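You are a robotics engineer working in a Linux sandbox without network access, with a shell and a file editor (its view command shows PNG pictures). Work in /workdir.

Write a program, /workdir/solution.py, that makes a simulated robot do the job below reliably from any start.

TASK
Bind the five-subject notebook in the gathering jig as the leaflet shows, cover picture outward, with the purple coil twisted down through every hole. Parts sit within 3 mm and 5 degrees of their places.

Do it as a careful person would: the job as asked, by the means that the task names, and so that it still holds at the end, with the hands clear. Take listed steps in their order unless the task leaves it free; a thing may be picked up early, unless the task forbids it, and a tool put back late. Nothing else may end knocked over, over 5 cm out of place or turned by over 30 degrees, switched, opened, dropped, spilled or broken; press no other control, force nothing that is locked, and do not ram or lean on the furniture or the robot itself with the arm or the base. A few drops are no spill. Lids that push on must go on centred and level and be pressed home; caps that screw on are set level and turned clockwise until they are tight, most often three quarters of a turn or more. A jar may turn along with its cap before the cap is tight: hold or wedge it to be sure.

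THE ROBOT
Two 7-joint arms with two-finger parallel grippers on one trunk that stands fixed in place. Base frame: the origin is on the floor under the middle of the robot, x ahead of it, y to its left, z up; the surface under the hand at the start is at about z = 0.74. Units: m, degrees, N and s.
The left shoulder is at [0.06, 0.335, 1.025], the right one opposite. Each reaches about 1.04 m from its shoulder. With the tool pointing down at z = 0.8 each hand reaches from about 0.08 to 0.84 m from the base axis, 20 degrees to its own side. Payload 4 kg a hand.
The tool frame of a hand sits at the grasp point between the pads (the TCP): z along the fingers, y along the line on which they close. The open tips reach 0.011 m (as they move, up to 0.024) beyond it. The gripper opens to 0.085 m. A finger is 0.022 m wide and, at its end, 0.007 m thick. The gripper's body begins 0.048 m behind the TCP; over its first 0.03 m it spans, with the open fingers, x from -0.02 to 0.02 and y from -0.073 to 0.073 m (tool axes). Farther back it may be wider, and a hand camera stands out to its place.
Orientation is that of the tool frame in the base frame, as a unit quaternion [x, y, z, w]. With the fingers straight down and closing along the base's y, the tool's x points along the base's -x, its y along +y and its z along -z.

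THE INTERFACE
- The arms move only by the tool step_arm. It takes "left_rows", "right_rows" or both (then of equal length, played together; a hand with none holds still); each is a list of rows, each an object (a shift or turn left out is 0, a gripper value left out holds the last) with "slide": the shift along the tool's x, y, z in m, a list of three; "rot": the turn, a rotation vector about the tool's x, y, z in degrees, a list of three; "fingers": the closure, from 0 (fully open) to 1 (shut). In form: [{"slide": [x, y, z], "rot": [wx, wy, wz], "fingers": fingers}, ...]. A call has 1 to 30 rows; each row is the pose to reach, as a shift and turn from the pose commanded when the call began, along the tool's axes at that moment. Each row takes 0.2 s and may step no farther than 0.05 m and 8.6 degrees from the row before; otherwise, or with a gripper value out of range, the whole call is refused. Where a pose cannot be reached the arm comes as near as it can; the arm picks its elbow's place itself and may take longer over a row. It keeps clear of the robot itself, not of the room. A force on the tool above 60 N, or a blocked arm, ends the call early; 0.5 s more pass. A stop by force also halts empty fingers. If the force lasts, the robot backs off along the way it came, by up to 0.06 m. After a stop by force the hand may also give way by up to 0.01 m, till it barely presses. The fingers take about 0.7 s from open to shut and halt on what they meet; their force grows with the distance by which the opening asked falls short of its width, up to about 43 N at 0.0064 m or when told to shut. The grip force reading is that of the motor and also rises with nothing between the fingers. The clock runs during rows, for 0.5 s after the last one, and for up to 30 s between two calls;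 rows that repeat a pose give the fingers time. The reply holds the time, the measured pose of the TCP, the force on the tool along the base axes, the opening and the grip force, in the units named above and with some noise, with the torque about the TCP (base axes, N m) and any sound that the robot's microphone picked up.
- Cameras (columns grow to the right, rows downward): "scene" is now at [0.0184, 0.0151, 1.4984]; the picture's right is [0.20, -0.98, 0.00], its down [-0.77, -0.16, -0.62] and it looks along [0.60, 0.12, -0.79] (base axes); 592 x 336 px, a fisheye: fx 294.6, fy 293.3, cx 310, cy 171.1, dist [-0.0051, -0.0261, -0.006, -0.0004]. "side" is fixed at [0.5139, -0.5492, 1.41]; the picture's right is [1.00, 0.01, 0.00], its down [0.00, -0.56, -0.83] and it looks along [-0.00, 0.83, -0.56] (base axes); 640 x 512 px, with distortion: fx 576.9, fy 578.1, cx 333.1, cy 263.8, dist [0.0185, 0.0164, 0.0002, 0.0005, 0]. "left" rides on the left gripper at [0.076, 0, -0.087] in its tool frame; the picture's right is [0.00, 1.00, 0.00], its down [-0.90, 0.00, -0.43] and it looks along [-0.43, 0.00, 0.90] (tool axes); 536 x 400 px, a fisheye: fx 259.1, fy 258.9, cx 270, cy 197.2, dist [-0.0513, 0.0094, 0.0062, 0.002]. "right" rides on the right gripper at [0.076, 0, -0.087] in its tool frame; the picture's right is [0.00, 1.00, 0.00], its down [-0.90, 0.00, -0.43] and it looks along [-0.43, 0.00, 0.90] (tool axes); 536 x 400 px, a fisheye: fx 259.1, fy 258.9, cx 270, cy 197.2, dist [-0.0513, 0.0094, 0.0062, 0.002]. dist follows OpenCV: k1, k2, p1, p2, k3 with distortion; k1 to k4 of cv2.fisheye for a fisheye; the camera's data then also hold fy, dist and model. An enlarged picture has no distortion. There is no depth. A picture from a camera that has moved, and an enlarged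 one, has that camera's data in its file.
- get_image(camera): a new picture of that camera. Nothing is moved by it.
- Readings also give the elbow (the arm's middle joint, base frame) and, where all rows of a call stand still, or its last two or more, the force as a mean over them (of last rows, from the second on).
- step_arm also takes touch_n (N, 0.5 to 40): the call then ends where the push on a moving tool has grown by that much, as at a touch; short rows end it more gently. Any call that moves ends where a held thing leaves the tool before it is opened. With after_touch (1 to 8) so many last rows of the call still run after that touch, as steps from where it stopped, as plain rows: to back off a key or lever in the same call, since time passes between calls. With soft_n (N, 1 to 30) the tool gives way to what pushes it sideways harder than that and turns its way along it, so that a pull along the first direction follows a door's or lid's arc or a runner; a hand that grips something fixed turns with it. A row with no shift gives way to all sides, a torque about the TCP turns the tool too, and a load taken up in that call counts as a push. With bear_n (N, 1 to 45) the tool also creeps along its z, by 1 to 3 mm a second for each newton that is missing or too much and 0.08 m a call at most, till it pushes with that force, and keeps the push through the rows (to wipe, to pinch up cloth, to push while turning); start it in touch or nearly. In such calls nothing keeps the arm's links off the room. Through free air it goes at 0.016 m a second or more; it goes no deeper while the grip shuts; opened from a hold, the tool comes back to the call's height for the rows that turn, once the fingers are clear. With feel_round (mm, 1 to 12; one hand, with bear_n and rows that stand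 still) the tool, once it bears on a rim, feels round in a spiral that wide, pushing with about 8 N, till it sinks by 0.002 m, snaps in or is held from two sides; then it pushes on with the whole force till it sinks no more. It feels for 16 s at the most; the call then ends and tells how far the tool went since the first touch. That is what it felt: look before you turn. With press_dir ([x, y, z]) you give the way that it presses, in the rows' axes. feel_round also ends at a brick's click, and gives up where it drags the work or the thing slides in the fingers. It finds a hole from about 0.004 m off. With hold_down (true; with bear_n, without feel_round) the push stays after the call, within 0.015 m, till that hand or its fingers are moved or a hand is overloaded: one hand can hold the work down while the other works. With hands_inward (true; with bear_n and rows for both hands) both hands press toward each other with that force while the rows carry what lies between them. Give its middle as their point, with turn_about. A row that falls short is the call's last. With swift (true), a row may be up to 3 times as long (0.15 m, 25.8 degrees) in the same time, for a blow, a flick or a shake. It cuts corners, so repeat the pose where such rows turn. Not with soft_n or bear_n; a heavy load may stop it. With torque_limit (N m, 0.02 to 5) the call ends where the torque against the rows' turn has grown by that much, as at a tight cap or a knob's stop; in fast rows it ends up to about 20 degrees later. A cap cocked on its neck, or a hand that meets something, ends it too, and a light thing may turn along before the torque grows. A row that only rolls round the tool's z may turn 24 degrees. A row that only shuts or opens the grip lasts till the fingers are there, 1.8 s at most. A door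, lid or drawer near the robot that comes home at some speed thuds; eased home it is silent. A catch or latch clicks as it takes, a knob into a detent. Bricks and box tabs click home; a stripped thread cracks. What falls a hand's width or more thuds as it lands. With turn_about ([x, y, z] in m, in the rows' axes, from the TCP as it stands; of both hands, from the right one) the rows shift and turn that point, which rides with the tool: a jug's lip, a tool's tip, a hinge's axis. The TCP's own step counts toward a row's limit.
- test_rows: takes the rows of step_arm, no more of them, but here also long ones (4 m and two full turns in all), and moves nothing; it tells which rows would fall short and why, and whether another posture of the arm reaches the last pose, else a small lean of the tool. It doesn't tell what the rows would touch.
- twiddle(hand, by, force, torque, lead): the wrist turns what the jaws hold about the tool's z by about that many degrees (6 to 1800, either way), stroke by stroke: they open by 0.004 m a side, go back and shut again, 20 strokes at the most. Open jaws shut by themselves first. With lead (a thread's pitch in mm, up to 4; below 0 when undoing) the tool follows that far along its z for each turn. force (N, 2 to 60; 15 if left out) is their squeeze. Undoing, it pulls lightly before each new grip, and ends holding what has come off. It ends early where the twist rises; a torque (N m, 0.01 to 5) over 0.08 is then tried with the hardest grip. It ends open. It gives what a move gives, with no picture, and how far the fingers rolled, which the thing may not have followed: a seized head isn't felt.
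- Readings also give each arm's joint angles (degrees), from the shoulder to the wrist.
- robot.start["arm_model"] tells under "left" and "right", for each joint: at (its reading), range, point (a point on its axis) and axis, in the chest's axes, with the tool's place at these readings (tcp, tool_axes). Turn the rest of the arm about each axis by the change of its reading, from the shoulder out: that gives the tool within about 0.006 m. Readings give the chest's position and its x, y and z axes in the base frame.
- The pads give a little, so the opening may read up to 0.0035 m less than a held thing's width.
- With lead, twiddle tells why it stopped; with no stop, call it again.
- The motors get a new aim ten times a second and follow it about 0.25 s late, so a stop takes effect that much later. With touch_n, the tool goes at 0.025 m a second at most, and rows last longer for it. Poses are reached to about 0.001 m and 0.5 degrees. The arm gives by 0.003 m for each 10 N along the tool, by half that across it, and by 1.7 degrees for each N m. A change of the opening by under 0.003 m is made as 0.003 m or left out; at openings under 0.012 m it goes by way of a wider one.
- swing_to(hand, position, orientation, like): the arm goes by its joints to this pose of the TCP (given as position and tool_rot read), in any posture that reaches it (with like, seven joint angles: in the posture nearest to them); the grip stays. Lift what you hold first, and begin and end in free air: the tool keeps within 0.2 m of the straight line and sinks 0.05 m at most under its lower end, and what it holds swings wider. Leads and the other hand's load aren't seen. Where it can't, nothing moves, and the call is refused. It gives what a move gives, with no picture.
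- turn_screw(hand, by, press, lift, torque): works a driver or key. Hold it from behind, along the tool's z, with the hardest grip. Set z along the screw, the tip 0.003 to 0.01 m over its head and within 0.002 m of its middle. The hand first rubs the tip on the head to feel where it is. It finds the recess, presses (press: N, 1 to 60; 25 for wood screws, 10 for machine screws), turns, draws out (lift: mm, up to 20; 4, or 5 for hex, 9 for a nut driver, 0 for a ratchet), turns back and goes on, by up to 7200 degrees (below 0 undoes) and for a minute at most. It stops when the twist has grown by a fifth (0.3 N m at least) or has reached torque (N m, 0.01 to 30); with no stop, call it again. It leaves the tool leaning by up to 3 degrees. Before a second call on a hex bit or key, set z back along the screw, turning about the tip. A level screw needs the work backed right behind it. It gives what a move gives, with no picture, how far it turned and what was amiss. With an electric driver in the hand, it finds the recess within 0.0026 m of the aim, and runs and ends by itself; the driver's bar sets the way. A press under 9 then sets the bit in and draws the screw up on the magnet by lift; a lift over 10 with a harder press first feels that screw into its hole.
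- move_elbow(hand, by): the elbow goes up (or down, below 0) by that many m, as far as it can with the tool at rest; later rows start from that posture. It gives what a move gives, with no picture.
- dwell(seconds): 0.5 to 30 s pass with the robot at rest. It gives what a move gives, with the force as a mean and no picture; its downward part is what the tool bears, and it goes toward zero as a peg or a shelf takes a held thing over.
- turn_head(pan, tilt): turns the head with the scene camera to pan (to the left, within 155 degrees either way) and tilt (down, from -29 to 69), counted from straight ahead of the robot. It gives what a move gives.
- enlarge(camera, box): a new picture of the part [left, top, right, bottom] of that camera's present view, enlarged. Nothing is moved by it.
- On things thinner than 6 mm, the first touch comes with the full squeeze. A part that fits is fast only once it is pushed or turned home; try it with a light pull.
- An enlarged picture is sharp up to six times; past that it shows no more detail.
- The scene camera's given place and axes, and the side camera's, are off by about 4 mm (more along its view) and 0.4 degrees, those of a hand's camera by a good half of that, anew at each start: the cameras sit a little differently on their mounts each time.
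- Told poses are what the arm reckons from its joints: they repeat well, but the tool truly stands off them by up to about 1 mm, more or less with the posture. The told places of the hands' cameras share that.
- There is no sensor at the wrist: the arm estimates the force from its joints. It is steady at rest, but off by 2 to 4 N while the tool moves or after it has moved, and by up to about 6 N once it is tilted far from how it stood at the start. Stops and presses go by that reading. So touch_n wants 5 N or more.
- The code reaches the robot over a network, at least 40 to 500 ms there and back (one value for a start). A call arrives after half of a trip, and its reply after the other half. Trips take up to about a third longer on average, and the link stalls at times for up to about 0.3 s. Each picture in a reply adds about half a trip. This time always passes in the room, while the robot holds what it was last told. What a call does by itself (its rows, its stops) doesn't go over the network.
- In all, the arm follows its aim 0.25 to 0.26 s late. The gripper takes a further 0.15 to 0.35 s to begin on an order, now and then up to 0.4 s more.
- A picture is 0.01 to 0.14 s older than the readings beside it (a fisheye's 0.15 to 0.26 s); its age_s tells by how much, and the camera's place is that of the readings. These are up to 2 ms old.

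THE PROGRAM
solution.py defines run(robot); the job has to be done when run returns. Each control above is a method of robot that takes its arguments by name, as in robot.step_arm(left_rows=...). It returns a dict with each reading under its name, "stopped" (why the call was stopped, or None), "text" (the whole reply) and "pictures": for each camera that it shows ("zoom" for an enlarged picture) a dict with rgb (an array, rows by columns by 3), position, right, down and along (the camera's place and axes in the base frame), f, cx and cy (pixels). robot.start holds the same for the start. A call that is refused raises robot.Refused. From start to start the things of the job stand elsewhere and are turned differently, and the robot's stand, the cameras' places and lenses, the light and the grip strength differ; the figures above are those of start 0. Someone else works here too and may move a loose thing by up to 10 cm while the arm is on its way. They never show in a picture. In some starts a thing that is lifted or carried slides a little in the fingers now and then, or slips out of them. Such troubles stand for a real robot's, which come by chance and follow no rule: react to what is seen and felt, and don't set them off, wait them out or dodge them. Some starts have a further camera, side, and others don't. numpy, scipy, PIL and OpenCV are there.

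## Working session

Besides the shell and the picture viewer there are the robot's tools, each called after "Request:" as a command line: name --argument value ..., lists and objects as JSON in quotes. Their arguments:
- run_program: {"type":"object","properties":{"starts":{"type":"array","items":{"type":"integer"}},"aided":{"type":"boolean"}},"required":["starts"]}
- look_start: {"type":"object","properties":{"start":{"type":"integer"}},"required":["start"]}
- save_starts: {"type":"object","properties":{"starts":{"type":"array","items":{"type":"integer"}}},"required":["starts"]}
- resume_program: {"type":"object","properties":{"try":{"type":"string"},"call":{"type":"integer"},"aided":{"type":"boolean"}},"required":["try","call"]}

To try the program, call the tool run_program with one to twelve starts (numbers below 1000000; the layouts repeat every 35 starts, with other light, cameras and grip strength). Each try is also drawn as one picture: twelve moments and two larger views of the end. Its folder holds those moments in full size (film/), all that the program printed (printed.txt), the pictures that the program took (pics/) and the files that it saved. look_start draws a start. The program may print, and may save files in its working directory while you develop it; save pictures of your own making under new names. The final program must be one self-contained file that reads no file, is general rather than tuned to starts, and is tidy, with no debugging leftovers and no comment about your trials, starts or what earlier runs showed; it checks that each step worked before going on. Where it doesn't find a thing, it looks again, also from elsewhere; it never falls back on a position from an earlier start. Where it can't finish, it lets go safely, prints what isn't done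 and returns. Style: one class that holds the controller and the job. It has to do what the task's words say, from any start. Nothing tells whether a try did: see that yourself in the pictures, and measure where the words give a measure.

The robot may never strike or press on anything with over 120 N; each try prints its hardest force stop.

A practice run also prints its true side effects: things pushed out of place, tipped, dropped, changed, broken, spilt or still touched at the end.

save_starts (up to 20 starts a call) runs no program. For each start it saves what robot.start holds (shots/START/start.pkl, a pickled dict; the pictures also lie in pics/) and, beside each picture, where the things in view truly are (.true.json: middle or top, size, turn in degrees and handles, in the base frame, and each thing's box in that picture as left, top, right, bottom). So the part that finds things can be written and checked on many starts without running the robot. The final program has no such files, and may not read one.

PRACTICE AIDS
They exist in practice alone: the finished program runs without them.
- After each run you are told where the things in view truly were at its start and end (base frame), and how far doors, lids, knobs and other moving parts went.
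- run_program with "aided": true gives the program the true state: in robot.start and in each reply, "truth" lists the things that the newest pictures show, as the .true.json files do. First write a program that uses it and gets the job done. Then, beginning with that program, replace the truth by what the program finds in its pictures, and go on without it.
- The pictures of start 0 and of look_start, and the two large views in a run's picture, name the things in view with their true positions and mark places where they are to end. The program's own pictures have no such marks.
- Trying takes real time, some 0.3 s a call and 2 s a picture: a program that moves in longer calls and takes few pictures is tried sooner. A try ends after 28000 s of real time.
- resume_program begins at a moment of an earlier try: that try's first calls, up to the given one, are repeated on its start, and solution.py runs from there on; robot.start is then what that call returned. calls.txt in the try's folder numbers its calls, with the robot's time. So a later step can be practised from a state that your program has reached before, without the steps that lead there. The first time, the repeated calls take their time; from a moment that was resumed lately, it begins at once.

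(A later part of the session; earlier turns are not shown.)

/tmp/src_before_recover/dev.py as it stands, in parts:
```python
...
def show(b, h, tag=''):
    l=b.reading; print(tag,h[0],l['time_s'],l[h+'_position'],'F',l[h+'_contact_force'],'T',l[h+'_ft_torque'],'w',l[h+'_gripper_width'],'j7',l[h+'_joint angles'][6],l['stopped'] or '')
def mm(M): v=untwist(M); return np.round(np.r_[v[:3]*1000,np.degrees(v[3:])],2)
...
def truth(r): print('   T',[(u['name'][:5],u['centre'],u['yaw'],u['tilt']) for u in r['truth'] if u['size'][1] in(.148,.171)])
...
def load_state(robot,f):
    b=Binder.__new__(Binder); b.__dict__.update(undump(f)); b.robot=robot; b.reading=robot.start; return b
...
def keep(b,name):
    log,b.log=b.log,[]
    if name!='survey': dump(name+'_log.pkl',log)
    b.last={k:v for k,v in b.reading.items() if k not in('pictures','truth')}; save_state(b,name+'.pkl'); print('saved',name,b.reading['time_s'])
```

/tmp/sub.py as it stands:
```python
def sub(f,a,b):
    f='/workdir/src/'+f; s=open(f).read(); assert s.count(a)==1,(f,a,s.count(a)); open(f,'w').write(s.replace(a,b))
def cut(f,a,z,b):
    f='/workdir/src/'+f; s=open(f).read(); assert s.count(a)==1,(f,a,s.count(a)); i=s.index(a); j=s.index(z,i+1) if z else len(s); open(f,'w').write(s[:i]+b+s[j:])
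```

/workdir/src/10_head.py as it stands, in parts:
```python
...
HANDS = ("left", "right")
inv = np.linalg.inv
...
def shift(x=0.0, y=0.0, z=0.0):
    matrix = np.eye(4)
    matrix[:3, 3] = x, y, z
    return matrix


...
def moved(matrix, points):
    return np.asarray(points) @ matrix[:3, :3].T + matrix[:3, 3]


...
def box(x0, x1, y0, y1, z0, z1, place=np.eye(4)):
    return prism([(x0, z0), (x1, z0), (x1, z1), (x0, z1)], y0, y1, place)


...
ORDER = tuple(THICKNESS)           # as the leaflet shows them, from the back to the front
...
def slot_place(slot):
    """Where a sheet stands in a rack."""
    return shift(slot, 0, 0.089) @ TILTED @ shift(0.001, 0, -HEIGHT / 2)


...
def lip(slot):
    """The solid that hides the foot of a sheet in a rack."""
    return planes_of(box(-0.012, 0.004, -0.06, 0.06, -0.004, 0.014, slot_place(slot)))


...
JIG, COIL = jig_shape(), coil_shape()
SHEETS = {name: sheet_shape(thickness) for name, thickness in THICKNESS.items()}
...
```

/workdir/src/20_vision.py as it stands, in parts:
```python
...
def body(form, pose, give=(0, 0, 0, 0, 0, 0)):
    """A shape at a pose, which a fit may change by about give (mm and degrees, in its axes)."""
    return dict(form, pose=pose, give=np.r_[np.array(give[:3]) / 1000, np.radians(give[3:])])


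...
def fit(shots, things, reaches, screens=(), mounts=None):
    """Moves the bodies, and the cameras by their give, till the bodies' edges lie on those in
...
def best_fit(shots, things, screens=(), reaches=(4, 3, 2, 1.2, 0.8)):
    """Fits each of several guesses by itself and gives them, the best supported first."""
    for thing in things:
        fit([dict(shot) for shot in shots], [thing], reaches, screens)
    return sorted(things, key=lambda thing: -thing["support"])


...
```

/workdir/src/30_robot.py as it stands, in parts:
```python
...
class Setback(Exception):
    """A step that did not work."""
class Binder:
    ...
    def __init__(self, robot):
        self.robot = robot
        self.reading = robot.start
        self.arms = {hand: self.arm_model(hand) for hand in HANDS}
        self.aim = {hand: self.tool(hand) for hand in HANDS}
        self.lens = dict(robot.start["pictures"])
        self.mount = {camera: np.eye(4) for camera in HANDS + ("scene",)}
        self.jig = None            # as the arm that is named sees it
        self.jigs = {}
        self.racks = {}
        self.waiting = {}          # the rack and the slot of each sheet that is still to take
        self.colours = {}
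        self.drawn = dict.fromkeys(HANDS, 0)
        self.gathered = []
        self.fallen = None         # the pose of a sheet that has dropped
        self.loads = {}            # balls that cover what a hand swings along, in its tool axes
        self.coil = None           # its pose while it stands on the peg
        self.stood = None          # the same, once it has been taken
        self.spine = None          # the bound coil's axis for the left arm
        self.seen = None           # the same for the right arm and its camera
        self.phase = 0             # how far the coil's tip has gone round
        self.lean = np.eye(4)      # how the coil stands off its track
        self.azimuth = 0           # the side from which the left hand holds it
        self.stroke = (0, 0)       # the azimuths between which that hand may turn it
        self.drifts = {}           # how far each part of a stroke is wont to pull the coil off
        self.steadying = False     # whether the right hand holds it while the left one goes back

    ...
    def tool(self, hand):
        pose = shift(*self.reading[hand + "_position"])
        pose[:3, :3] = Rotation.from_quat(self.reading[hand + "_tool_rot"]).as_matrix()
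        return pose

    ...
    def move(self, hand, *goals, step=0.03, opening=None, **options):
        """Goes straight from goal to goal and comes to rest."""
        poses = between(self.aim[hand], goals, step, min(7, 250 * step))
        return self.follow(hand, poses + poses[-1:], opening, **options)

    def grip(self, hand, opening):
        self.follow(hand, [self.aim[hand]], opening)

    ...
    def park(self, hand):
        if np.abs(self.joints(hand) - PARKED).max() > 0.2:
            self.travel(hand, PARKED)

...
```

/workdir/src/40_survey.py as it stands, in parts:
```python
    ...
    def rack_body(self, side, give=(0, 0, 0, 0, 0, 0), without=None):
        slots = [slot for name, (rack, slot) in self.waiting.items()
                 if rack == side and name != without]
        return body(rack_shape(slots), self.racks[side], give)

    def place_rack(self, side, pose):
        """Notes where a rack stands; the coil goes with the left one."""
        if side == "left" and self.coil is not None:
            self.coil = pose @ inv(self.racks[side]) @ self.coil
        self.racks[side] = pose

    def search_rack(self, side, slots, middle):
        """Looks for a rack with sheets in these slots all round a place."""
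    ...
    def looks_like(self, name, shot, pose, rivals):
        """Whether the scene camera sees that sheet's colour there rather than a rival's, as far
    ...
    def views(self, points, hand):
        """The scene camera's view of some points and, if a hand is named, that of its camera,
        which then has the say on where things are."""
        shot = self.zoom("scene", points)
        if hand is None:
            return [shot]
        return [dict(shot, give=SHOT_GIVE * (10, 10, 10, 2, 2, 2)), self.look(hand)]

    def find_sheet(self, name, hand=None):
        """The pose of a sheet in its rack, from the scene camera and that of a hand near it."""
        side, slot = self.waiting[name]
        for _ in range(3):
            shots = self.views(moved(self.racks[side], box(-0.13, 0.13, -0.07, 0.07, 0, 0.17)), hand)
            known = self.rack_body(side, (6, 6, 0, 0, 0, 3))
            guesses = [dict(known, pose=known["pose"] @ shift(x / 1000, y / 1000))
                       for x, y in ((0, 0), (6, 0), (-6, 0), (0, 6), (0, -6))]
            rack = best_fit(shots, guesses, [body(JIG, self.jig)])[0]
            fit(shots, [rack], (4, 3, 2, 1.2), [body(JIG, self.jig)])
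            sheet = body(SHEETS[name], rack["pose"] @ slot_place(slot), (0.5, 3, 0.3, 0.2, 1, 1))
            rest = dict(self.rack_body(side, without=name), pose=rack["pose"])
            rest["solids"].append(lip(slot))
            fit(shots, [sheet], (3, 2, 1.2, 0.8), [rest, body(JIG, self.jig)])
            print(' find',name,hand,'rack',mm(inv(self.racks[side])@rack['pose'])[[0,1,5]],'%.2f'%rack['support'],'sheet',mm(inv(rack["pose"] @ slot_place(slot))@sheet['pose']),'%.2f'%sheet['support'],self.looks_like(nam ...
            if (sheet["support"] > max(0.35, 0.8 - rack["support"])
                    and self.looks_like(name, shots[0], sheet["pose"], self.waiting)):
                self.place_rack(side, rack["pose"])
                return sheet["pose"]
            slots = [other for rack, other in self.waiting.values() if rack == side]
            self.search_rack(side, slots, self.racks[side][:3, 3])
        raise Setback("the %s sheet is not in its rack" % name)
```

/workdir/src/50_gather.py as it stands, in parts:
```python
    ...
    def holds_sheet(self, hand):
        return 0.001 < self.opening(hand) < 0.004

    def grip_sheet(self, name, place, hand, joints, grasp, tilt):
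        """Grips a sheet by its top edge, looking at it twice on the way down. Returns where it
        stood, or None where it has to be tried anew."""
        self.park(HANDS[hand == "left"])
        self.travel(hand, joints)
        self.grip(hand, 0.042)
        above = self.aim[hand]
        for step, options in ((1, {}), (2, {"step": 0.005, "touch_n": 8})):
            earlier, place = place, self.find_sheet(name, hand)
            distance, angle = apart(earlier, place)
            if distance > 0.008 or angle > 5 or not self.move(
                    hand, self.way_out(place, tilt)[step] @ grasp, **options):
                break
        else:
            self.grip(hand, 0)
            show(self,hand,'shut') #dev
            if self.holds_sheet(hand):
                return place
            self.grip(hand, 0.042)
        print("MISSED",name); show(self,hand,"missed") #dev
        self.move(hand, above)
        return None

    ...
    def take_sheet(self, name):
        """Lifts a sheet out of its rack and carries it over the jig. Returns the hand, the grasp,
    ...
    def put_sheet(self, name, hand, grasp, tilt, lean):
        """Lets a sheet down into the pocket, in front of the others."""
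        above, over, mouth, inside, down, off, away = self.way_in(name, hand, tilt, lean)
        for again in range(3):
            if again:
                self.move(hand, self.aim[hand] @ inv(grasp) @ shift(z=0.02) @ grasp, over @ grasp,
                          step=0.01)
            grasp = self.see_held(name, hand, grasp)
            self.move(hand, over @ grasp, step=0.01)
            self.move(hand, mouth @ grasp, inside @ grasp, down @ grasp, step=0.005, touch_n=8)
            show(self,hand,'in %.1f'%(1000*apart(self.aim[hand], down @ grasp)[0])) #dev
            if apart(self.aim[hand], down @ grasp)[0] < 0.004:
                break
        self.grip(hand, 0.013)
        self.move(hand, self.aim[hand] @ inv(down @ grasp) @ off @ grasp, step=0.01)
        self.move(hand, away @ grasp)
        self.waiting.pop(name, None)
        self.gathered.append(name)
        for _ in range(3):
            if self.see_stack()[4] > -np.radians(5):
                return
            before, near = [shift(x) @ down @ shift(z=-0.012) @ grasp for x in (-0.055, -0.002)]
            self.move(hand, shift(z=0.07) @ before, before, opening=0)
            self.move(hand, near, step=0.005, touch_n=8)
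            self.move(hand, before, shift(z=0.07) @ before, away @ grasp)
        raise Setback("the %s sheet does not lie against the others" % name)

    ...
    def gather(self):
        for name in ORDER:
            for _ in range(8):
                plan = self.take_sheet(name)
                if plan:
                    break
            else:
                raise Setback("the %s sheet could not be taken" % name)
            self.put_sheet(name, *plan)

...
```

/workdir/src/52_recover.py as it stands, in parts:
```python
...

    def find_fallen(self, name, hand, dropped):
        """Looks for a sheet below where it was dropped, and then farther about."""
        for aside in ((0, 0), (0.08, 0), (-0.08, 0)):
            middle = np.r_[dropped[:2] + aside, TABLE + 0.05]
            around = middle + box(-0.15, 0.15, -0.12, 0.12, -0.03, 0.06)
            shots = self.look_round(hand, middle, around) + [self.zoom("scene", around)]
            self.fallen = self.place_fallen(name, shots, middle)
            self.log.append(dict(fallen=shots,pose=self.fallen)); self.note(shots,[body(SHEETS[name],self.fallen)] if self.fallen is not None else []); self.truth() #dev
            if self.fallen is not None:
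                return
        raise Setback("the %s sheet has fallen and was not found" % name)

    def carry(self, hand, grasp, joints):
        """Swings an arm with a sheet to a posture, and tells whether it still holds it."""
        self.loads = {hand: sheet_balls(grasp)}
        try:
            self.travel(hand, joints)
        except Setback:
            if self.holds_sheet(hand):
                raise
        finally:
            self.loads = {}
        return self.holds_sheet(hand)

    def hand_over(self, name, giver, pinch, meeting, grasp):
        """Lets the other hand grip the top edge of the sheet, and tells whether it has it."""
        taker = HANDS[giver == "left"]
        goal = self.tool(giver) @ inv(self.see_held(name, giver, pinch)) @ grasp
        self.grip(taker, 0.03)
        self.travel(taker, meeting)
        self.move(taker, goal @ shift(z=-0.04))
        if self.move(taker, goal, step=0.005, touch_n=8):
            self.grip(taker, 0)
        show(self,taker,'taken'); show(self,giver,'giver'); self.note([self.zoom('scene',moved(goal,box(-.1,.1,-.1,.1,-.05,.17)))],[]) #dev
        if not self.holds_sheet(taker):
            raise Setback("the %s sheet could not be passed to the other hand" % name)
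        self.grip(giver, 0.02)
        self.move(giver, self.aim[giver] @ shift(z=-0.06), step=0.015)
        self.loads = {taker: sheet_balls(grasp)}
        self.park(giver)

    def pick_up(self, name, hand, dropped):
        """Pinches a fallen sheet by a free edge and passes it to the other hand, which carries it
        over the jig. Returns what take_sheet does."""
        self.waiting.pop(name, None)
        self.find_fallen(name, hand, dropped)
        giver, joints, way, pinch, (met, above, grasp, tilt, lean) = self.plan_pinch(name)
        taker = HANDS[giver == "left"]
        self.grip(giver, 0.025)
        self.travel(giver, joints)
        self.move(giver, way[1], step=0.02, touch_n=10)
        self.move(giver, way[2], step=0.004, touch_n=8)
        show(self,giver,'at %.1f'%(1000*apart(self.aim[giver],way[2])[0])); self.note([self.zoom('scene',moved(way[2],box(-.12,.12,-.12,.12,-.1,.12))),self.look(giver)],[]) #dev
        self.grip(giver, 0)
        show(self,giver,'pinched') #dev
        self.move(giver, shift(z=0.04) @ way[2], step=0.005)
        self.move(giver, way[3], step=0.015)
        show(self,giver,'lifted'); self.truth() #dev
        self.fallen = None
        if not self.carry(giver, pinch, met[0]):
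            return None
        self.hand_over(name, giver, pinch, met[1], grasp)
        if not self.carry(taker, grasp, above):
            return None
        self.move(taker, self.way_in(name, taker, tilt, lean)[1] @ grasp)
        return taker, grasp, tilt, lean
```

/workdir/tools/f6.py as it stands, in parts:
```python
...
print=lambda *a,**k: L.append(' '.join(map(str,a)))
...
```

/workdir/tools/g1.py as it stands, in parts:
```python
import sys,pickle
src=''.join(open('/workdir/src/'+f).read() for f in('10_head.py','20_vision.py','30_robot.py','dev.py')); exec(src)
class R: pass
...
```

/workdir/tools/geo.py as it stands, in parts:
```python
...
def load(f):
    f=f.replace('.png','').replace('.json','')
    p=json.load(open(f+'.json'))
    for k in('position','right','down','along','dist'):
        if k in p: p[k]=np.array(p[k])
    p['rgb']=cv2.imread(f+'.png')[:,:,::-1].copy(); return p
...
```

```bash
cd /workdir; cat src/55_coil.py src/60_thread.py src/70_run.py src/dev.py src/z3.py
```

```text
    # ------------------------------------------------------------ bringing the coil

    def find_coil(self, hand=None):
        """Measures how the coil stands on its peg, with the scene camera and that of a hand."""
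        for _ in range(3):
            foot = self.racks["left"] @ PEG
            shots = self.views(moved(foot, box(-0.03, 0.03, -0.03, 0.03, 0, 0.18)), hand)
            guesses = [body(COIL, foot @ shift(0, y / 1000) @ turn(x, lean), (2, 2, 0.5, 2, 2, 15))
                       for x, y, lean in itertools.product((-2, 0, 2), (-3, 3), (-4, -2, 0, 2))]
            coil = best_fit(shots, guesses)[0]
            print(' coil',hand,mm(inv(foot)@coil['pose']),np.round(sorted(g['support'] for g in guesses)[::-3],2)); self.note(shots,[coil]); self.log.append(dict(coil=shots,foot=foot,pose=coil['pose'])) #dev
            if coil["support"] > (0.3 if hand else 0.55):
                self.coil = coil["pose"]
                return
            self.search_rack("left", (), self.racks["left"][:3, 3])
        raise Setback("the coil is not on its peg")

    def holds_coil(self):
        return COIL_GRIP + 0.0005 < self.opening("left") < COIL_GRIP + 0.006

    def coil_way(self, azimuth, tilt):
        """The left tool's poses from before the coil, with it up off the peg, to above the spine."""
        grasp = coil_grasp(COIL_LENGTH - 0.028, azimuth, tilt)
        places = [self.coil, self.coil @ shift(z=0.1)]
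        places += [self.spine @ shift(*offset) @ track(0) for offset in LIFTS]
        return [self.coil @ grasp @ shift(z=-0.08)] + [place @ grasp for place in places]

    def take_coil(self):
        """Lifts the coil off its peg and holds it above the spine; tells whether that worked."""
        self.find_coil()
        for reach, tilt, azimuth in itertools.product((0.705, 0.725), (30, 40, 20),
                                                      (-190, -130, -160, -220)):
            way = self.coil_way(azimuth, tilt)
            down = [self.spine @ track(phase) @ coil_grasp(COIL_LENGTH - 0.028, azimuth, tilt)
                    for phase in np.linspace(0, -250 - azimuth, 5)]
            joints = self.plan("left", way + down, 0.05, ("coil", "stack"), reach=reach)
            if joints is not None and joints[3] < np.radians(130):
                break
        else:
            raise Setback("the coil is out of reach")
        print('take coil',tilt,azimuth,np.degrees(joints).round()) #dev
        self.travel("left", joints)
        self.grip("left", 0.055)
        before, earlier = self.aim["left"], self.coil
        self.find_coil("left")
        if apart(earlier, self.coil)[0] > 0.01:
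            return False
        _, gripped, lifted, beside, above = self.coil_way(azimuth, tilt)
        if self.move("left", gripped, step=0.008, touch_n=8):
            self.grip("left", COIL_GRIP)
            show(self,'left','coil') #dev
            if (self.holds_coil() and self.move("left", lifted, step=0.01)
                    and self.move("left", beside, above, step=0.02)):
                self.stood, self.coil = self.coil, None
                self.azimuth, self.phase, self.lean = azimuth, 0, shift(*LIFTS[-1])
                return True
        print('LOST coil',self.reading['stopped']); show(self,'left'); self.truth(); self.note([self.zoom('scene',box(.4,.8,-.15,.52,.74,.9)),self.look('left')],[]) #dev
        self.grip("left", 0.055)
        self.move("left", self.aim["left"] @ shift(z=-0.06))
        return False

    def hold_pose(self):
        """The right tool's pose with its fingers round the coil, just above the stack."""
        return self.seen @ coil_grasp(0.172, -125, 82, -1) @ shift(z=-0.003)

    def anchor(self, form, span, least):
        """Fixes the spine for the right camera by a thing beside it, which is given in the spine's
        axes and looked for within that span. Tells whether it had at least that support."""
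        shot, form = self.look("right"), dict(form, solids=BOOK["solids"])
        offsets = lattice(0.001, span, span, span)
        scores, guesses = agreement(shot, body(form, self.seen), offsets), []
        for _ in range(10):
            best = offsets[scores.argmax()]
            scores[np.linalg.norm(offsets - best, axis=1) < 0.0012] = -1
            guesses.append(body(form, shift(*best) @ self.seen, (1, 1, 1, 0.4, 0.4, 0.4)))
        thing = best_fit([shot], guesses, reaches=(1.2, 1.2, 0.8, 0.6))[0]
        self.sup=[g['support'] for g in guesses]; print('anchor',mm(inv(self.seen)@thing['pose']),'%.2f'%thing['support']); self.note([shot],[thing]) #dev
        if thing["support"] > least:
            self.seen = thing["pose"]
        return thing["support"] > least

    def anchor_on_cover(self, span):
        form = joined((SHEETS["cover"], COVER_PLACE @ shift(y=0.0009)))
        if not any(self.anchor(form, span + 0.002 * again, 0.8 - 0.1 * again) for again in range(3)):
            raise Setback("the cover's holes are not seen")

    def anchor_on_jig(self):
        self.anchor(joined((JIG, inv(POCKET @ SPINE))), 0.003, 0.6)

    def stack_body(self):
        return body(sheet_shape(STACK - 0.0025), self.seen @ inv(SPINE))

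    def jig_body(self):
        return body(JIG, self.seen @ inv(POCKET @ SPINE))

    def start_coil(self):
        """Sets the coil on the spine with its tip just behind the top hole, and the right hand
        round it."""
        self.stroke, self.drifts = (-130, -250), {}
        self.spine, self.seen = (self.jigs[hand] @ POCKET @ SPINE for hand in HANDS)
        ready = shift(0, -0.03, 0.06) @ self.hold_pose() @ shift(z=-0.12)
        way = [self.hold_pose() @ shift(z=-0.05), self.hold_pose()] + self.stop_way()
        postures = [joints for joints in self.postures("right", ready) if self.play("right", joints, way)]
        if not postures:
            raise Setback("the right hand cannot reach the spine")
        self.park("left")
        self.travel("right", min(postures, key=lambda joints: abs(joints[6]) + 0.3 * abs(joints[2])))
        print('right',self.reading['right_joint angles']) #dev
        self.move("right", way[0], opening=0.055)
        self.anchor_on_cover(0.009)
        if not any(self.take_coil() for _ in range(5)):
            raise Setback("the coil could not be taken")
        self.gauge(wide=True)
        lifted = self.lean @ track(self.phase)
        self.phase = (self.phase + 35) % 360 - 35
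        self.lean = lifted @ inv(track(self.phase))
        self.sweep(0, shift(z=0.012))
        self.move("right", self.hold_pose(), step=0.015)
        self.steadying = True
        self.anchor_on_cover(0.003)
        self.move("right", self.hold_pose(), opening=0.036)
        self.gauge(wide=True)
        self.sweep(0, shift(z=0.005))
        self.sweep(0, np.eye(4))

    # ------------------------------------------------------------ twisting the coil in

    def gauge(self, wide=False):
        """Measures with the right camera how the coil stands on the spine and how far its tip has
        come. Returns by how much the tip lags and how far the cover has been dragged along."""
        if self.steadying:
            shot = self.look("right")
        else:
            tip = track(self.phase)[2, 3]
            shot = self.zoom("right", moved(self.seen, box(-0.015, 0.015, -0.04, 0.015,
                                                           min(0.09, tip - 0.01), max(0.15, tip + 0.08))))
        shot["give"] = SHOT_GIVE / 10
        screens = [self.stack_body(), self.jig_body()]
        cover = best_fit([shot], [
            body(SHEETS["cover"], self.seen @ COVER_PLACE @ shift(x, y), (1, 2, 1, 0.5, 0.5, 0.5))
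            for x, y in ((0, 0), (-0.001, 0.002), (-0.001, 0.004))], screens)[0]
        screens.append(cover)
        expected = self.seen @ self.lean @ track(self.phase)
        coil = body(COIL, expected, (2, 2, 2, 1.5, 1.5, 0.05))
        fit([shot], [coil], (3, 3, 2, 1.2, 0.8, 0.6), screens)
        if wide or coil["support"] < 0.4:
            guesses = [body(COIL, expected @ shift(*offset), (3, 3, 3, 2, 2, 0.05)) for offset in
                       itertools.product((-0.005, 0, 0.005), (-0.005, 0, 0.005), (-0.003, 0, 0.003))]
            coil = best_fit([shot], guesses + [coil], screens)[0]
        self.log.append(dict(gauge=dict(shot,tones=0,rgb=0,jpg=cv2.imencode('.jpg',shot['rgb'],[1,93])[1]),seen=self.seen,expected=expected,pose=coil['pose'],phase=self.phase,azimuth=self.azimuth,steadying=self.steadying)) #dev
        if wide: self.note([shot],[coil,cover],screens) #dev
        if coil["support"] < 0.2:
            raise Setback("the coil is not seen on the spine")
        self.lean = inv(self.seen) @ coil["pose"] @ inv(track(self.phase))
        lag = tip_lag(shot, coil["pose"], screens) if coil["support"] > 0.55 else 0
        self.phase += lag
        corner = (0, HOLE_Y, max(0.07, track(self.phase)[2, 3]))
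        drag = moved(inv(self.seen @ COVER_PLACE) @ cover["pose"], corner) - corner
        M=shift(z=(max(0,track(self.phase)[2,3])+TOP_HOLE)/2); print(' %5d az %d coil'%(self.phase,self.azimuth),mm(inv(M)@self.lean@M)[:5].round(1),'%.2f'%coil['support'],'cover',(drag*1000).round(1),'%.2f'%cover['support'],'lag %d'%lag,'F',self.reading['left_contact_force'],'w',self.opening('left'),'t',self.reading['time_s']) #dev
        return lag, (drag[1] - drag[0]) / np.sqrt(2)

    def sweep(self, by, aim):
        """The left hand sets the coil off its track by aim, turns it clockwise by that much and
        has it gauged."""
        grasp = inv(self.spine @ self.lean @ track(self.phase)) @ self.aim["left"]
        part = round(self.azimuth / 20), round(by / 20), self.steadying
        drift = self.drifts.get(part, np.zeros(6))
        error = untwist(inv(aim) @ self.lean)
        shares = np.r_[0, np.linspace(0, 1, int(abs(by) / 7) + 2), 1]
        poses = [self.spine @ aim @ twist(error * (i == 0) / 2 - drift * share)
                 @ track(self.phase - by * share) @ grasp for i, share in enumerate(shares)]
        if not self.follow("left", poses):
            print('stopped sweep',self.reading['stopped']) #dev
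            by -= np.sign(by) * min(abs(by), apart(self.aim["left"], poses[-1])[1])
        self.phase, self.azimuth, self.lean = self.phase - by, self.azimuth - by, aim
        lag, drag = self.gauge()
        if by > 30 and abs(lag) < 10:
            drift = drift + 0.4 * untwist(inv(aim) @ self.lean)
            middle = np.linalg.norm(moved(twist(drift), (0, 0, 0.12)) - (0, 0, 0.12))
            self.drifts[part] = drift / max(1, middle / 0.003, np.linalg.norm(drift[3:]) / 0.025)
        return lag, drag

    def regrip(self, backward):
        """Takes the coil anew at the start of a stroke, or at its end to turn backward."""
        top = track(self.phase)[2, 3] + COIL_LENGTH
        if self.steadying and top < 0.245:
            self.stop_cover()
        if self.steadying:
            self.grip("right", COIL_GRIP)
        if top > 0.172:
            self.stroke = (-130, -250)
            grasps = [coil_grasp(max(top - 0.028, 0.177), 0, tilt) for tilt in (15, 30, 40)]
        else:
            self.stroke = (-240, -300)
            grasps = [shift(0.006) @ coil_grasp(top - 0.016, 0, 0)]
        start, end = self.stroke[::-1] if backward else self.stroke
        for grasp in grasps:
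            back, forth = [[self.spine @ turn(z=azimuth) @ grasp for azimuth in
                            np.linspace(a, b, int(abs(a - b) / 8) + 2)]
                           for a, b in ((self.azimuth, start), (start, end))]
            postures = self.play("left", self.joints("left"), back + forth)
            if (postures and min(joints[3] for joints in postures) > 0.4
                    and self.room("left", postures, 0.045, ("stack",)) > 0.005):
                break
        else:
            raise Setback("the left hand has no room to turn the coil")
        print('regrip',round(top,4),np.degrees(np.arccos(-grasp[2,2])).round(),self.reading['left_joint angles']) #dev
        self.grip("left", 0.042 if self.steadying else 0.055)
        self.move("left", *back)
        self.grip("left", COIL_GRIP)
        if not self.holds_coil():
            raise Setback("the left hand has lost the coil")
        if self.steadying:
            self.grip("right", 0.036)
        self.azimuth, self.lean = start, np.eye(4)
        self.gauge()

    def stop_way(self):
        """The right tool's poses from the coil to where a fingertip stands just before the cover."""
        front = self.seen @ shift(-0.035) @ inv(self.seen)
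        stop = (self.seen @ shift(-STACK / 2 - 0.001, -0.045, 0.115) @ turn(z=-135) @ turn(y=258)
                @ turn(z=180) @ shift(0, 0.007, -TIP))
        off = self.hold_pose() @ shift(z=-0.045)
        return [off, front @ off, front @ stop, stop]

    def stop_cover(self):
        """The right hand leaves the coil to the holes and keeps the tip from pushing the cover off."""
        off, front, before, stop = self.stop_way()
        self.move("right", off, front, step=0.015)
        self.move("right", before, opening=0)
        self.move("right", stop, step=0.008)
        self.steadying = False
        self.anchor_on_jig()

    def twist_in(self):
        """Turns the coil in, stroke by stroke. Where its tip misses a hole, it is turned back and
        tried again a little to one side."""
        misses, reached, back = 0, self.phase, False
        while self.phase > FINISH + 4:
            left = self.stroke[0] - self.azimuth if back else self.azimuth - self.stroke[1]
            if left < 25 or not self.holds_coil():
                self.regrip(back)
                left = 60
            most = 60 if self.phase < -360 else 30
            by = -min(60, left) if back else min(most, left, self.phase - FINISH)
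            aside = 0.0007 * np.array([(0, 0), (1, 0), (0, -1), (-1, 0), (0, 1)])[misses % 5]
            lift = 0.0003 + 0.0008 * np.clip(-1 - self.phase / 100, 0, 1)
            before = self.phase
            lag, drag = self.sweep(by, shift(0, 0.0003 + aside[0], lift + aside[1]))
            astray = np.linalg.norm(moved(self.lean, (0, 0, track(self.phase)[2, 3]))[:2])
            back = by > 0 and (lag > 25 or drag > 0.0045 or astray > 0.006)
            if back: print('back %d %d %.4f %.4f'%(self.phase,lag,drag,astray)); self.truth() #dev
            if self.phase < reached - 360:
                misses, reached = 0, self.phase
            misses += back or by > 0 and before - self.phase < by / 2
            if misses > 10:
                raise Setback("the coil's tip does not go through hole %d" % (1 - self.phase // 360))
            if int(self.phase//1500)!=int((self.phase+by)//1500): self.truth(); keep(self,'p%d'%(-1500*((self.phase+by)//1500))) #dev

    def inspect(self):
        """Tells whether the coil, let go, is all the way in, and it and the cover in their places."""
        _, drag = self.gauge()
        coil = body(COIL, self.seen @ self.lean @ track(self.phase), (1, 1, 1, 0.3, 0.3, 0.05))
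        shot = self.zoom("right", moved(self.seen, box(-0.02, 0.02, -0.02, 0.02, 0.11, 0.17)))
        screens = [body(sheet_shape(STACK), self.seen @ inv(SPINE))]
        fit([shot], [coil], (2, 1.2, 0.8), screens)
        self.phase += tail_lag(shot, coil["pose"])
        middle = shift(z=HEIGHT / 2)
        distance, angle = apart(middle, self.lean @ middle)
        print('INSPECT',round(self.phase-FINISH,1),round(1000*distance,1),round(angle,1),round(1000*drag,1),round(coil['support'],2)); self.note([shot],[coil],screens); self.truth(); self.log.append(dict(tip=shot,seen=self.seen,pose=coil['pose'])) #dev
        return abs(self.phase - FINISH) < 3.2 and distance < 0.0024 and angle < 3, drag < 0.0024

    def finish(self):
        """Rocks the coil toward the fence, which draws the board and the cover into line, turns it
        home, lets go of it and checks the book; what is amiss is set right."""
        before = self.stop_way()[2]
        self.move("right", before, shift(z=0.04) @ before, step=0.01)
        self.anchor_on_jig()
        self.gauge()
        in_line = False
        for _ in range(10):
            if not in_line:
                for x in (0.0015, -0.0015, 0):
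                    self.sweep(0, shift(x, -0.0005))
            self.sweep(np.clip(self.phase - FINISH, -60, 60), shift(0.0003, 0.0003))
            self.grip("left", 0.055)
            held, above, aside = (self.spine @ shift(x, 0, z) @ inv(self.spine) @ self.aim["left"]
                                  for x, z in ((0, 0), (0, 0.04), (-0.02, 0.055)))
            self.move("left", above, aside, step=0.01)
            home, in_line = self.inspect()
            if home and in_line:
                return
            self.move("left", above, held, step=0.01)
            if -315 < self.azimuth - (self.phase - FINISH) < -225:
                self.grip("left", COIL_GRIP)
                self.gauge()
            else:
                self.regrip(self.phase < FINISH)
        raise Setback("the coil and the cover do not sit quite in their places")

    def put_back_coil(self):
        """Turns the coil out of the first holes again and sets it back on its peg. Tells whether
        it did; a coil that is farther in is safe where it is."""
        if self.coil is not None or self.phase < -900 or not self.holds_coil():
            return False
        for _ in range(25):
            if self.phase < -20:
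                if self.stroke[0] - self.azimuth < 25:
                    self.regrip(True)
                self.sweep(max(-60, self.azimuth - self.stroke[0], self.phase), shift(0, 0.0003, 0.0003))
        self.move("right", self.aim["right"] @ shift(z=-0.05), step=0.015, opening=0.055)
        self.steadying = False
        grasp = inv(self.spine @ self.lean @ track(self.phase)) @ self.aim["left"]
        off = [self.spine @ shift(*offset) @ track(self.phase) @ grasp for offset in LIFTS[::-1]]
        for yaw in (0, 30, -30, 60, -60):
            above, down = (self.stood @ shift(z=z) @ turn(z=yaw) @ grasp for z in (0.1, 0.003))
            if self.play("left", self.joints("left"), off + [above, down]):
                self.move("left", *off, above, step=0.015)
                self.move("left", down, step=0.005, touch_n=5)
                self.grip("left", 0.055)
                self.move("left", self.aim["left"] @ shift(z=-0.08))
                self.coil = self.stood
                return True
        return False

    def thread(self):
        """Squares the stack and twists the coil in; after a bad start, it begins both anew."""
        for last in (False, False, True):
            self.square_stack()
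            keep(self,'square_stack') #dev
            try:
                self.start_coil()
                keep(self,'start_coil') #dev
                return self.twist_in()
            except Setback:
                print('AGAIN coil',__import__('sys').exc_info()[1],self.reading['time_s']) #dev
                if not self.put_back_coil() or last:
                    raise

    # ------------------------------------------------------------ the job

    def withdraw(self):
        """Lets go and takes the hands clear."""
        for hand in HANDS:
            if self.opening(hand) > 0.001:
                self.grip(hand, max(0.042, self.opening(hand)))
            if self.tool(hand)[2, 3] < 1:
                self.move(hand, self.aim[hand] @ shift(z=-0.06), step=0.015, touch_n=10)
        for hand in HANDS:
            self.park(hand)

    def bind(self):
        steps = {"finding the things": self.survey, "gathering the sheets": self.gather,
                 "twisting the coil in": self.thread, "the last check": self.finish}
        for number, step in enumerate(steps.values()):
            try:
                step()
                keep(self,step.__name__) #dev
            except (Setback, self.robot.Refused) as reason:
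                print("Not done: %s (%s)." % (", ".join(list(steps)[number:]), reason))
                print("SETBACK",reason,self.reading['time_s']); keep(self,'end') #dev
                break
        try:
            self.withdraw()
        except (Setback, self.robot.Refused) as reason:
            print("The hands could not be parked (%s)." % reason)
            print("NOPARK",reason) #dev


def run(robot):
    Binder(robot).bind()
    say(([l for l in open('log.txt') if l.startswith('   T')] or [''])[-1].strip()) #dev


import pickle
np.set_printoptions(precision=4, suppress=True, linewidth=170)
def show(b, h, tag=''):
    l=b.reading; print(tag,h[0],l['time_s'],l[h+'_position'],'F',l[h+'_contact_force'],'T',l[h+'_ft_torque'],'w',l[h+'_gripper_width'],'j7',l[h+'_joint angles'][6],l['stopped'] or '')
def mm(M): v=untwist(M); return np.round(np.r_[v[:3]*1000,np.degrees(v[3:])],2)
def overlay(shots, things, name=None, screens=(), scale=1.3):
    ims=[]
    for s in shots:
        im=cv2.resize(np.ascontiguousarray(s['rgb'][:,:,::-1]),None,fx=scale,fy=scale,interpolation=cv2.INTER_CUBIC); im=(255*(im/255.)**.75).astype(np.uint8)
        for t,c in zip(things,[(0,0,255),(0,255,0),(0,255,255),(255,0,255),(255,255,0)]*3):
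            for u,v in (in_view(s,s['eye'],t,list(things)+list(screens))[1]+.5)*scale-.5: cv2.circle(im,(int(u+.5),int(v+.5)),1,c,-1)
        ims.append(im)
    H=max(i.shape[0] for i in ims); M=np.concatenate([np.pad(i,((0,H-i.shape[0]),(0,0),(0,0))) for i in ims],1)
    if name: cv2.imwrite(name,M)
    return M
def dump(name,obj):
    def strip(o):
        if isinstance(o,dict): return {k:strip(v) for k,v in o.items() if k!='tones'}
        if isinstance(o,(list,tuple)): return [strip(v) for v in o]
        return o
    pickle.dump(strip(obj),open(name,'wb'))
def undump(name):
    def fill(o):
        if isinstance(o,dict):
            o={k:fill(v) for k,v in o.items()}
            if 'jpg' in o: o['rgb']=cv2.imdecode(o.pop('jpg'),1)
            if 'rgb' in o: o['tones']=tones(o['rgb'])
        elif isinstance(o,list): o=[fill(v) for v in o]
        return o
    return fill(pickle.load(open(name,'rb')))
def resumed(robot,start):
    st=pickle.load(open(f'/workdir/shots/{start}/start.pkl','rb')); s=dict(robot.start); s['arm_model']=st['arm_model']; s['pictures']=st['pictures']
    class R:
        Refused=robot.Refused
        def __getattr__(_,k): return getattr(robot,k)
    r=R(); r.start=s; return Binder(r)
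def truth(r): print('   T',[(u['name'][:5],u['centre'],u['yaw'],u['tilt']) for u in r['truth'] if u['size'][1] in(.148,.171)])
def tr(r): print('   T',' '.join('(%d %d %d|%d %d)'%(u['centre'][0]*1000+.5-550,u['centre'][1]*1000+.5-189,u['centre'][2]*1000+.5-843,u['yaw']+90,u['tilt']) for u in r['truth'] if u['size'][1] in(.148,.171)))
def sheet_of(ims,name,cols=4):
    ims=[cv2.resize(i,(500,500)) for i in ims]; ims+=[0*ims[0]]*(-len(ims)%cols)
    cv2.imwrite(name,np.concatenate([np.concatenate(ims[k:k+cols],1) for k in range(0,len(ims),cols)],0)[:,:,::-1])
def load_shot(b,f):
    import json; d=json.load(open(f[:-4]+'.json')); d['rgb']=np.ascontiguousarray(cv2.imread(f)[:,:,::-1]); cam=f.split('_')[-1][:-4]
    return b.shot(cam if cam!='zoom' else d.get('camera',b.zcam),d)

Binder.log=[]; Binder.count=0
def _note(self,shots,things,screens=()):
    self.count+=1; cv2.imwrite('n%03d.jpg'%self.count,overlay(shots,things,screens=screens,scale=1)); print('   [n%03d t%.0f]'%(self.count,self.reading['time_s']))
def _truth(self):
    T=self.robot.get_image(camera='scene').get('truth')
    if not T: return
    J=shift(round((self.jig[0,3]-.008)/.05)*.05+.008,round((self.jig[1,3]+.008)/.05)*.05-.008,.74)@POCKET; out=[]
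    for u in T:
        if u['size'][1] in(.148,.171):
            p=moved(inv(J),u['centre'])*1000-(0,0,74)
            if abs(p[1])<100 or u['tilt'] not in (80,92): out.append('%s(%.1f %.1f %.1f|%d %d)'%(u['name'][0],*p,u['yaw']+90,u['tilt']))
    print('   T',' '.join(out))
Binder.note=_note; Binder.truth=_truth
STATE='aim lens mount jig jigs racks waiting colours gathered coil'.split()
def save_state(b,name='state.pkl'): dump(name,{k:v for k,v in b.__dict__.items() if k not in('robot','reading')})
def load_state(robot,f):
    b=Binder.__new__(Binder); b.__dict__.update(undump(f)); b.robot=robot; b.reading=robot.start; return b
import builtins
say=builtins.print
if not globals().get('OFFLINE') and not __import__('os').path.exists('/workdir/src/10_head.py') or __import__('os').getcwd()!='/workdir':
    def print(*a,**k):
        with open('log.txt','a') as f: say(*a,**k,file=f)
        if a and isinstance(a[0],str) and a[0].strip()[:4].isupper() and len(a[0].strip())>3: say(*a,**k)
def keep(b,name):
    log,b.log=b.log,[]
    if name!='survey': dump(name+'_log.pkl',log)
    b.last={k:v for k,v in b.reading.items() if k not in('pictures','truth')}; save_state(b,name+'.pkl'); print('saved',name,b.reading['time_s'])

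def drop(b,name,rng):
    while True:
        place=b.find_sheet(name); plan=b.plan_sheet(name,place)
        if plan is None: b.draw_rack(b.waiting[name][0]); continue
        hand,joints,grasp,tilt,lean=plan
        place=b.grip_sheet(name,place,hand,joints,grasp,tilt)
        if place is not None: break
    poses=[pose@grasp for pose in b.way_out(place,tilt)[2:]+b.way_in(name,hand,tilt,lean)[:2]]
    rows=(between(poses[0],poses[1:2],0.006,7)+between(poses[1],poses[2:3],0.015,7)+between(poses[2],poses[3:],0.03,7))
    r=int(rng.integers(9,13) if rng.random()<.65 else rng.integers(13,len(rows)-3))
    b.follow(hand,rows[:r]+rows[r-1:r]); b.grip(hand,0.005)
    print('DROP',name,hand,r,len(rows),b.reading[hand+'_position'])
    return hand,grasp

def run(robot):
    b=Binder(robot); b.survey(); seed=int(abs(b.jig[0,3]*1e7+b.racks['left'][0,3]*1e6)); rng=np.random.default_rng(seed)
    pair=[(0,1),(2,3),(2,3),(4,6),(5,6),(0,1)][seed%6]
    for k,name in enumerate(ORDER[:pair[1]+1]):
        if k not in pair:
            if k>pair[0]: continue
            for _ in range(8):
                plan=b.take_sheet(name)
                if plan: break
            b.put_sheet(name,*plan); continue
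        hand,grasp=drop(b,name,rng); lost=b.tool(hand)@inv(grasp); keep(b,'lost%d'%k)
        b.grip(hand,0.042); b.move(hand,shift(z=max(0,1.0-b.aim[hand][2,3]))@b.aim[hand])
        middle=np.r_[moved(lost,(0,0,HEIGHT/2))[:2],TABLE+.04]; region=middle+box(-.17,.17,-.15,.15,-.04,.12)
        views=[b.viewpoint(middle,0.33,heading,dip,roll) for heading,dip in ((0,5),(0,30),(45,30),(-45,30),(90,30),(-90,30),(135,20),(-135,20)) for roll in (0,60,-60,120,-120,180)]
        used,shots=[],[]
        for _ in range(4):
            views.sort(key=lambda view:sum(1/(1+apart(view@HAND_CAMERA,old@HAND_CAMERA)[0]*400) for old in used))
            n=b.look_from(hand,views,0.035); used.append(views[n]); del views[:n+1]; shots.append(b.look(hand))
        b.park(hand); shots.append(b.zoom('scene',region))
        T=robot.get_image(camera='scene')['truth']+robot.get_image(camera=hand)['truth']
        dump('fall%d.pkl'%k,dict(shots=shots,truth=T,name=name,lost=lost,hand=hand)); b.note(shots,[]); b.truth()
```

```bash
cd /workdir; cat /tmp/sub.py; cat > /tmp/e1.py <<'EOF'
exec(open('/tmp/sub.py').read())
cut('40_survey.py','    def find_sheet(self, name, hand=None):',None,'''    def see_sheet(self, name, hand=None):
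        """The pose of a sheet in its slot, from the scene camera and that of a hand near it, or
        None where it is not seen there."""
        side, slot = self.waiting[name]
        shots = self.views(moved(self.racks[side], box(-0.13, 0.13, -0.07, 0.07, 0, 0.17)), hand)
        known = self.rack_body(side, (6, 6, 0, 0, 0, 3))
        guesses = [dict(known, pose=known["pose"] @ shift(x / 1000, y / 1000))
                   for x, y in ((0, 0), (6, 0), (-6, 0), (0, 6), (0, -6))]
        rack = best_fit(shots, guesses, [body(JIG, self.jig)])[0]
        fit(shots, [rack], (4, 3, 2, 1.2), [body(JIG, self.jig)])
        sheet = body(SHEETS[name], rack["pose"] @ slot_place(slot), (0.5, 3, 0.3, 0.2, 1, 1))
        rest = dict(self.rack_body(side, without=name), pose=rack["pose"])
        rest["solids"].append(lip(slot))
        fit(shots, [sheet], (3, 2, 1.2, 0.8), [rest, body(JIG, self.jig)])
        print(' find',name,hand,'rack',mm(inv(self.racks[side])@rack['pose'])[[0,1,5]],'%.2f'%rack['support'],'sheet',mm(inv(rack["pose"] @ slot_place(slot))@sheet['pose']),'%.2f'%sheet['support'],self.looks_like(name, shots[0], sheet["pose"], self.waiting)); self.note(shots,[rest,sheet]) #dev
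        if (sheet["support"] < max(0.35, 0.8 - rack["support"])
                or not self.looks_like(name, shots[0], sheet["pose"], self.waiting)):
            return None
        self.place_rack(side, rack["pose"])
        return sheet["pose"]

    def find_sheet(self, name, hand=None):
        """The same, but the rack is searched for where it has been moved."""
        side = self.waiting[name][0]
        for _ in range(3):
            place = self.see_sheet(name, hand)
            if place is not None:
                return place
            slots = [slot for rack, slot in self.waiting.values() if rack == side]
            self.search_rack(side, slots, self.racks[side][:3, 3])
        raise Setback("the %s sheet is not in its rack" % name)
''')
sub('50_gather.py','''        self.grip(hand, 0.042)
        self.move(hand, shift(z=max(0, 1.0 - self.aim[hand][2, 3])) @ self.aim[hand])
        return None
''','''        self.note_loss(hand)
        if self.see_sheet(name) is None:
            del self.waiting[name]
        return None

    def note_loss(self, hand):
        """Notes where a hand has lost its sheet, and takes it out of the way."""
        self.lost = hand, self.tool(hand)[:3, 3]
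        self.grip(hand, 0.042)
        self.move(hand, shift(z=max(0, 1.0 - self.aim[hand][2, 3])) @ self.aim[hand])
        self.park(hand)
''')
sub('50_gather.py','''                plan = self.take_sheet(name)
''','''                plan = self.take_sheet(name) if name in self.waiting else self.pick_up(name)
''')
sub('30_robot.py','''        self.fallen = None         # the pose of a sheet that has dropped
''','''        self.lost = None           # the hand that last dropped a sheet, and where
        self.fallen = None         # the pose of that sheet
''')
sub('52_recover.py','''    def find_fallen(self, name, hand, dropped):
        """Looks for a sheet below where it was dropped, and then farther about."""
''','''    def find_fallen(self, name):
        """Looks for a sheet below where it was dropped, and then farther about."""
        hand, dropped = self.lost
''')
sub('52_recover.py','''        finally:
            self.loads = {}
        return self.holds_sheet(hand)
''','''        self.loads = {}
        if self.holds_sheet(hand):
            return True
        print("LOST again"); show(self,hand,"lost") #dev
        self.note_loss(hand)
        return False
''')
sub('52_recover.py','''"""Lets the other hand grip the top edge of the sheet, and tells whether it has it."""''','''"""Lets the other hand take the sheet by its top edge."""''')
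sub('52_recover.py','''    def pick_up(self, name, hand, dropped):''','''    def pick_up(self, name):''')
sub('52_recover.py','''        self.waiting.pop(name, None)
        self.find_fallen(name, hand, dropped)
''','''        self.find_fallen(name)
''')
EOF
python3 /tmp/e1.py; cat > src/z4.py <<'EOF'

import glob
def run(robot):
    here=np.array(robot.start['left_position']+robot.start['right_position']); best=None
    for f in glob.glob('/workdir/runs/040_start*/lost?.pkl'):
        l=pickle.load(open(f,'rb'))['last']; d=np.abs(np.array(l['left_position']+l['right_position'])-here).max()+abs(l['time_s']-robot.start['time_s'])*1e-4
        if best is None or d<best[0]: best=d,f
    print('FROM',best)
    b=load_state(robot,best[1]); b.aim={h:b.tool(h) for h in HANDS}; b.fallen=None; b.loads={}; b.lost=None
    k=int(best[1][-5]); name=ORDER[k]
    for other in ORDER[:k]: b.waiting.pop(other,None)
    hand=min(HANDS,key=b.opening)
    try:
        b.note_loss(hand)
        if b.see_sheet(name) is None: del b.waiting[name]
        for _ in range(4):
            plan=b.take_sheet(name) if name in b.waiting else b.pick_up(name)
            if plan: break
        b.put_sheet(name,*plan); print('DONE',b.reading['time_s'])
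    except Setback as e: print('SETBACK',e)
    b.truth(); keep(b,'end')
EOF
./mk.sh z4.py; cat runs/040_start176/log.txt | tail -20; cat tools/f6.py
```

```text
def sub(f,a,b):
    f='/workdir/src/'+f; s=open(f).read(); assert s.count(a)==1,(f,a,s.count(a)); open(f,'w').write(s.replace(a,b))
def cut(f,a,z,b):
    f='/workdir/src/'+f; s=open(f).read(); assert s.count(a)==1,(f,a,s.count(a)); i=s.index(a); j=s.index(z,i+1) if z else len(s); open(f,'w').write(s[:i]+b+s[j:])
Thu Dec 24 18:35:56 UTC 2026
   [n027 t321]
 find white left rack [-0.29 -0.6   0.05] 0.57 sheet [ 0.04  1.17  0.11  0.02  0.08 -0.43] 0.86 True
   [n028 t324]
shut l 329.3 [0.6551, -0.001, 0.9094] F [0.6, -1.7, 0.3] T [0.43, 0.15, 0.1] w 0.0024 j7 -99.2 
DROP white left 9 23 [0.6268, 0.0069, 1.0157]
saved lost5 333.6
   [n029 t396]
   T b(-1.1 1.1 -0.5|0 79) p(-3.0 2.1 -0.8|0 79) p(-6.2 2.1 -0.4|0 79) p(-8.1 3.1 -0.7|0 79) p(-11.3 3.1 -0.2|0 79) p(-84.6 -156.9 -56.8|-14 180)
 find cover None rack [ 0.6  -1.62 -0.08] 0.85 sheet [ 0.03  0.1   0.04  0.15 -0.41 -0.08] 0.82 True
   [n030 t396]
plan cover left 0 1 30 [  -4.   34.    2.   68.    4.   67. -116.]
 find cover left rack [-0.27  1.39  0.08] 0.73 sheet [-0.17  0.52  0.04  0.09  0.09 -0.64] 0.84 True
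   [n031 t404]
 find cover left rack [ 0.07 -1.04 -0.09] 0.75 sheet [-0.11  0.89 -0.01  0.08  0.03 -0.41] 0.85 True
   [n032 t407]
shut l 412.7 [0.6675, 0.421, 0.9096] F [0.0, 0.4, 0.2] T [0.15, 0.16, -0.09] w 0.0016 j7 -110.9 
DROP cover left 9 23 [0.6416, 0.4065, 1.0165]
saved lost6 417.1
   [n033 t460]
   T b(-1.1 1.1 -0.5|0 79) p(-3.0 2.1 -0.8|0 79) p(-6.2 2.1 -0.4|0 79) p(-8.1 3.1 -0.7|0 79) p(-11.3 3.1 -0.2|0 79) p(-84.6 -156.9 -56.8|-14 180) f(23.3 215.1 -34.8|30 20)
exec(open('/workdir/tools/f2.py').read())
print=lambda *a,**k: L.append(' '.join(map(str,a)))
for n,b,d,t in cases():
    if len(sys.argv)>1 and n not in sys.argv[1:]: continue
    name=d['name']; L=[]; b.fallen=None; b.loads={}; t0=time.time()
    first=[k for k in ORDER if k in b.waiting and ORDER.index(k)<ORDER.index(name)]
    for k in first+[name]: del b.waiting[k]
    middle=np.r_[moved(d['lost'],(0,0,HEIGHT/2))[:2],TABLE+.05]
    b.fallen=b.place_fallen(name,d["shots"],middle); t1=time.time()
    if b.fallen is not None:
        try: b.plan_pinch(name)
        except Setback as e: L.append('NONE')
    say(n,name[:5],t['tilt'],'e%.0f'%(1000*np.linalg.norm(moved(b.fallen,(-.001,0,HEIGHT/2))-t['centre'])) if b.fallen is not None else None,' '.join(' '.join(L[2:]).split()),'%.0f+%.0fs'%(t1-t0,time.time()-t1),flush=True)
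```

Request:
resume_program --try "040_start176" --call 147 --aided true

```text
start 176: the program ran to its end; ended at 505 s after 68 calls; force stops 0; side effects: none; picture: runs/041_start176/film.png
truly, at the start (base frame, m): back board middle [0.597, 0.011, 0.829], turned -106.0 degrees; punched section middle [0.722, 0.453, 0.829], turned -59.0 degrees; punched section middle [0.716, -0.023, 0.829], turned -106.0 degrees; punched section middle [0.616, 0.39, 0.829], turned -59.0 degrees; punched section middle [0.537, 0.028, 0.829], turned -106.0 degrees; punched section middle [0.656, -0.006, 0.829], turned -106.0 degrees; front cover middle [0.669, 0.422, 0.829], turned -59.0 degrees; short binding coil middle [0.551, 0.351, 0.837], turned -59.0 degrees; collating rack middle [0.634, 0.401, 0.78], turned -59.0 degrees; sample board middle [0.563, -0.178, 0.755], turned -90.0 degrees; sample board middle [0.563, -0.26, 0.755], turned -90.0 degrees; collating rack middle [0.617, 0.005, 0.77], turned -106.0 degrees; drying rack middle [0.641, -0.26, 0.747], turned -90.0 degrees; sample board middle [0.563, -0.342, 0.755], turned -91.0 degrees
truly, at the end (base frame, m): back board middle [0.67, 0.19, 0.843], turned -90.0 degrees; punched section middle [0.668, 0.191, 0.843], turned -90.0 degrees; punched section middle [0.665, 0.191, 0.844], turned -90.0 degrees; punched section middle [0.663, 0.192, 0.844], turned -90.0 degrees; punched section middle [0.661, 0.192, 0.845], turned -90.0 degrees; punched section middle [0.655, 0.285, 0.815], turned 39.0 degrees; front cover middle [0.669, 0.422, 0.829], turned -59.0 degrees; short binding coil middle [0.551, 0.351, 0.837], turned -59.0 degrees; back cover middle [0.533, -0.47, 0.774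], turned 180.0 degrees; sample board middle [0.563, -0.342, 0.755], turned -91.0 degrees; sample board middle [0.563, -0.26, 0.755], turned -90.0 degrees; cover rest middle [0.533, -0.47, 0.747], turned -90.0 degrees
FROM (np.float64(0.00010000000000000026), '/workdir/runs/040_start176/lost5.pkl')
REFUSED swing right [ 10.  15. -27. 124.   2. -13. 107.] [ 52. -10.  13. 120. -20.  11.  73.]
SETBACK the white sheet is not seen in the pocket
```

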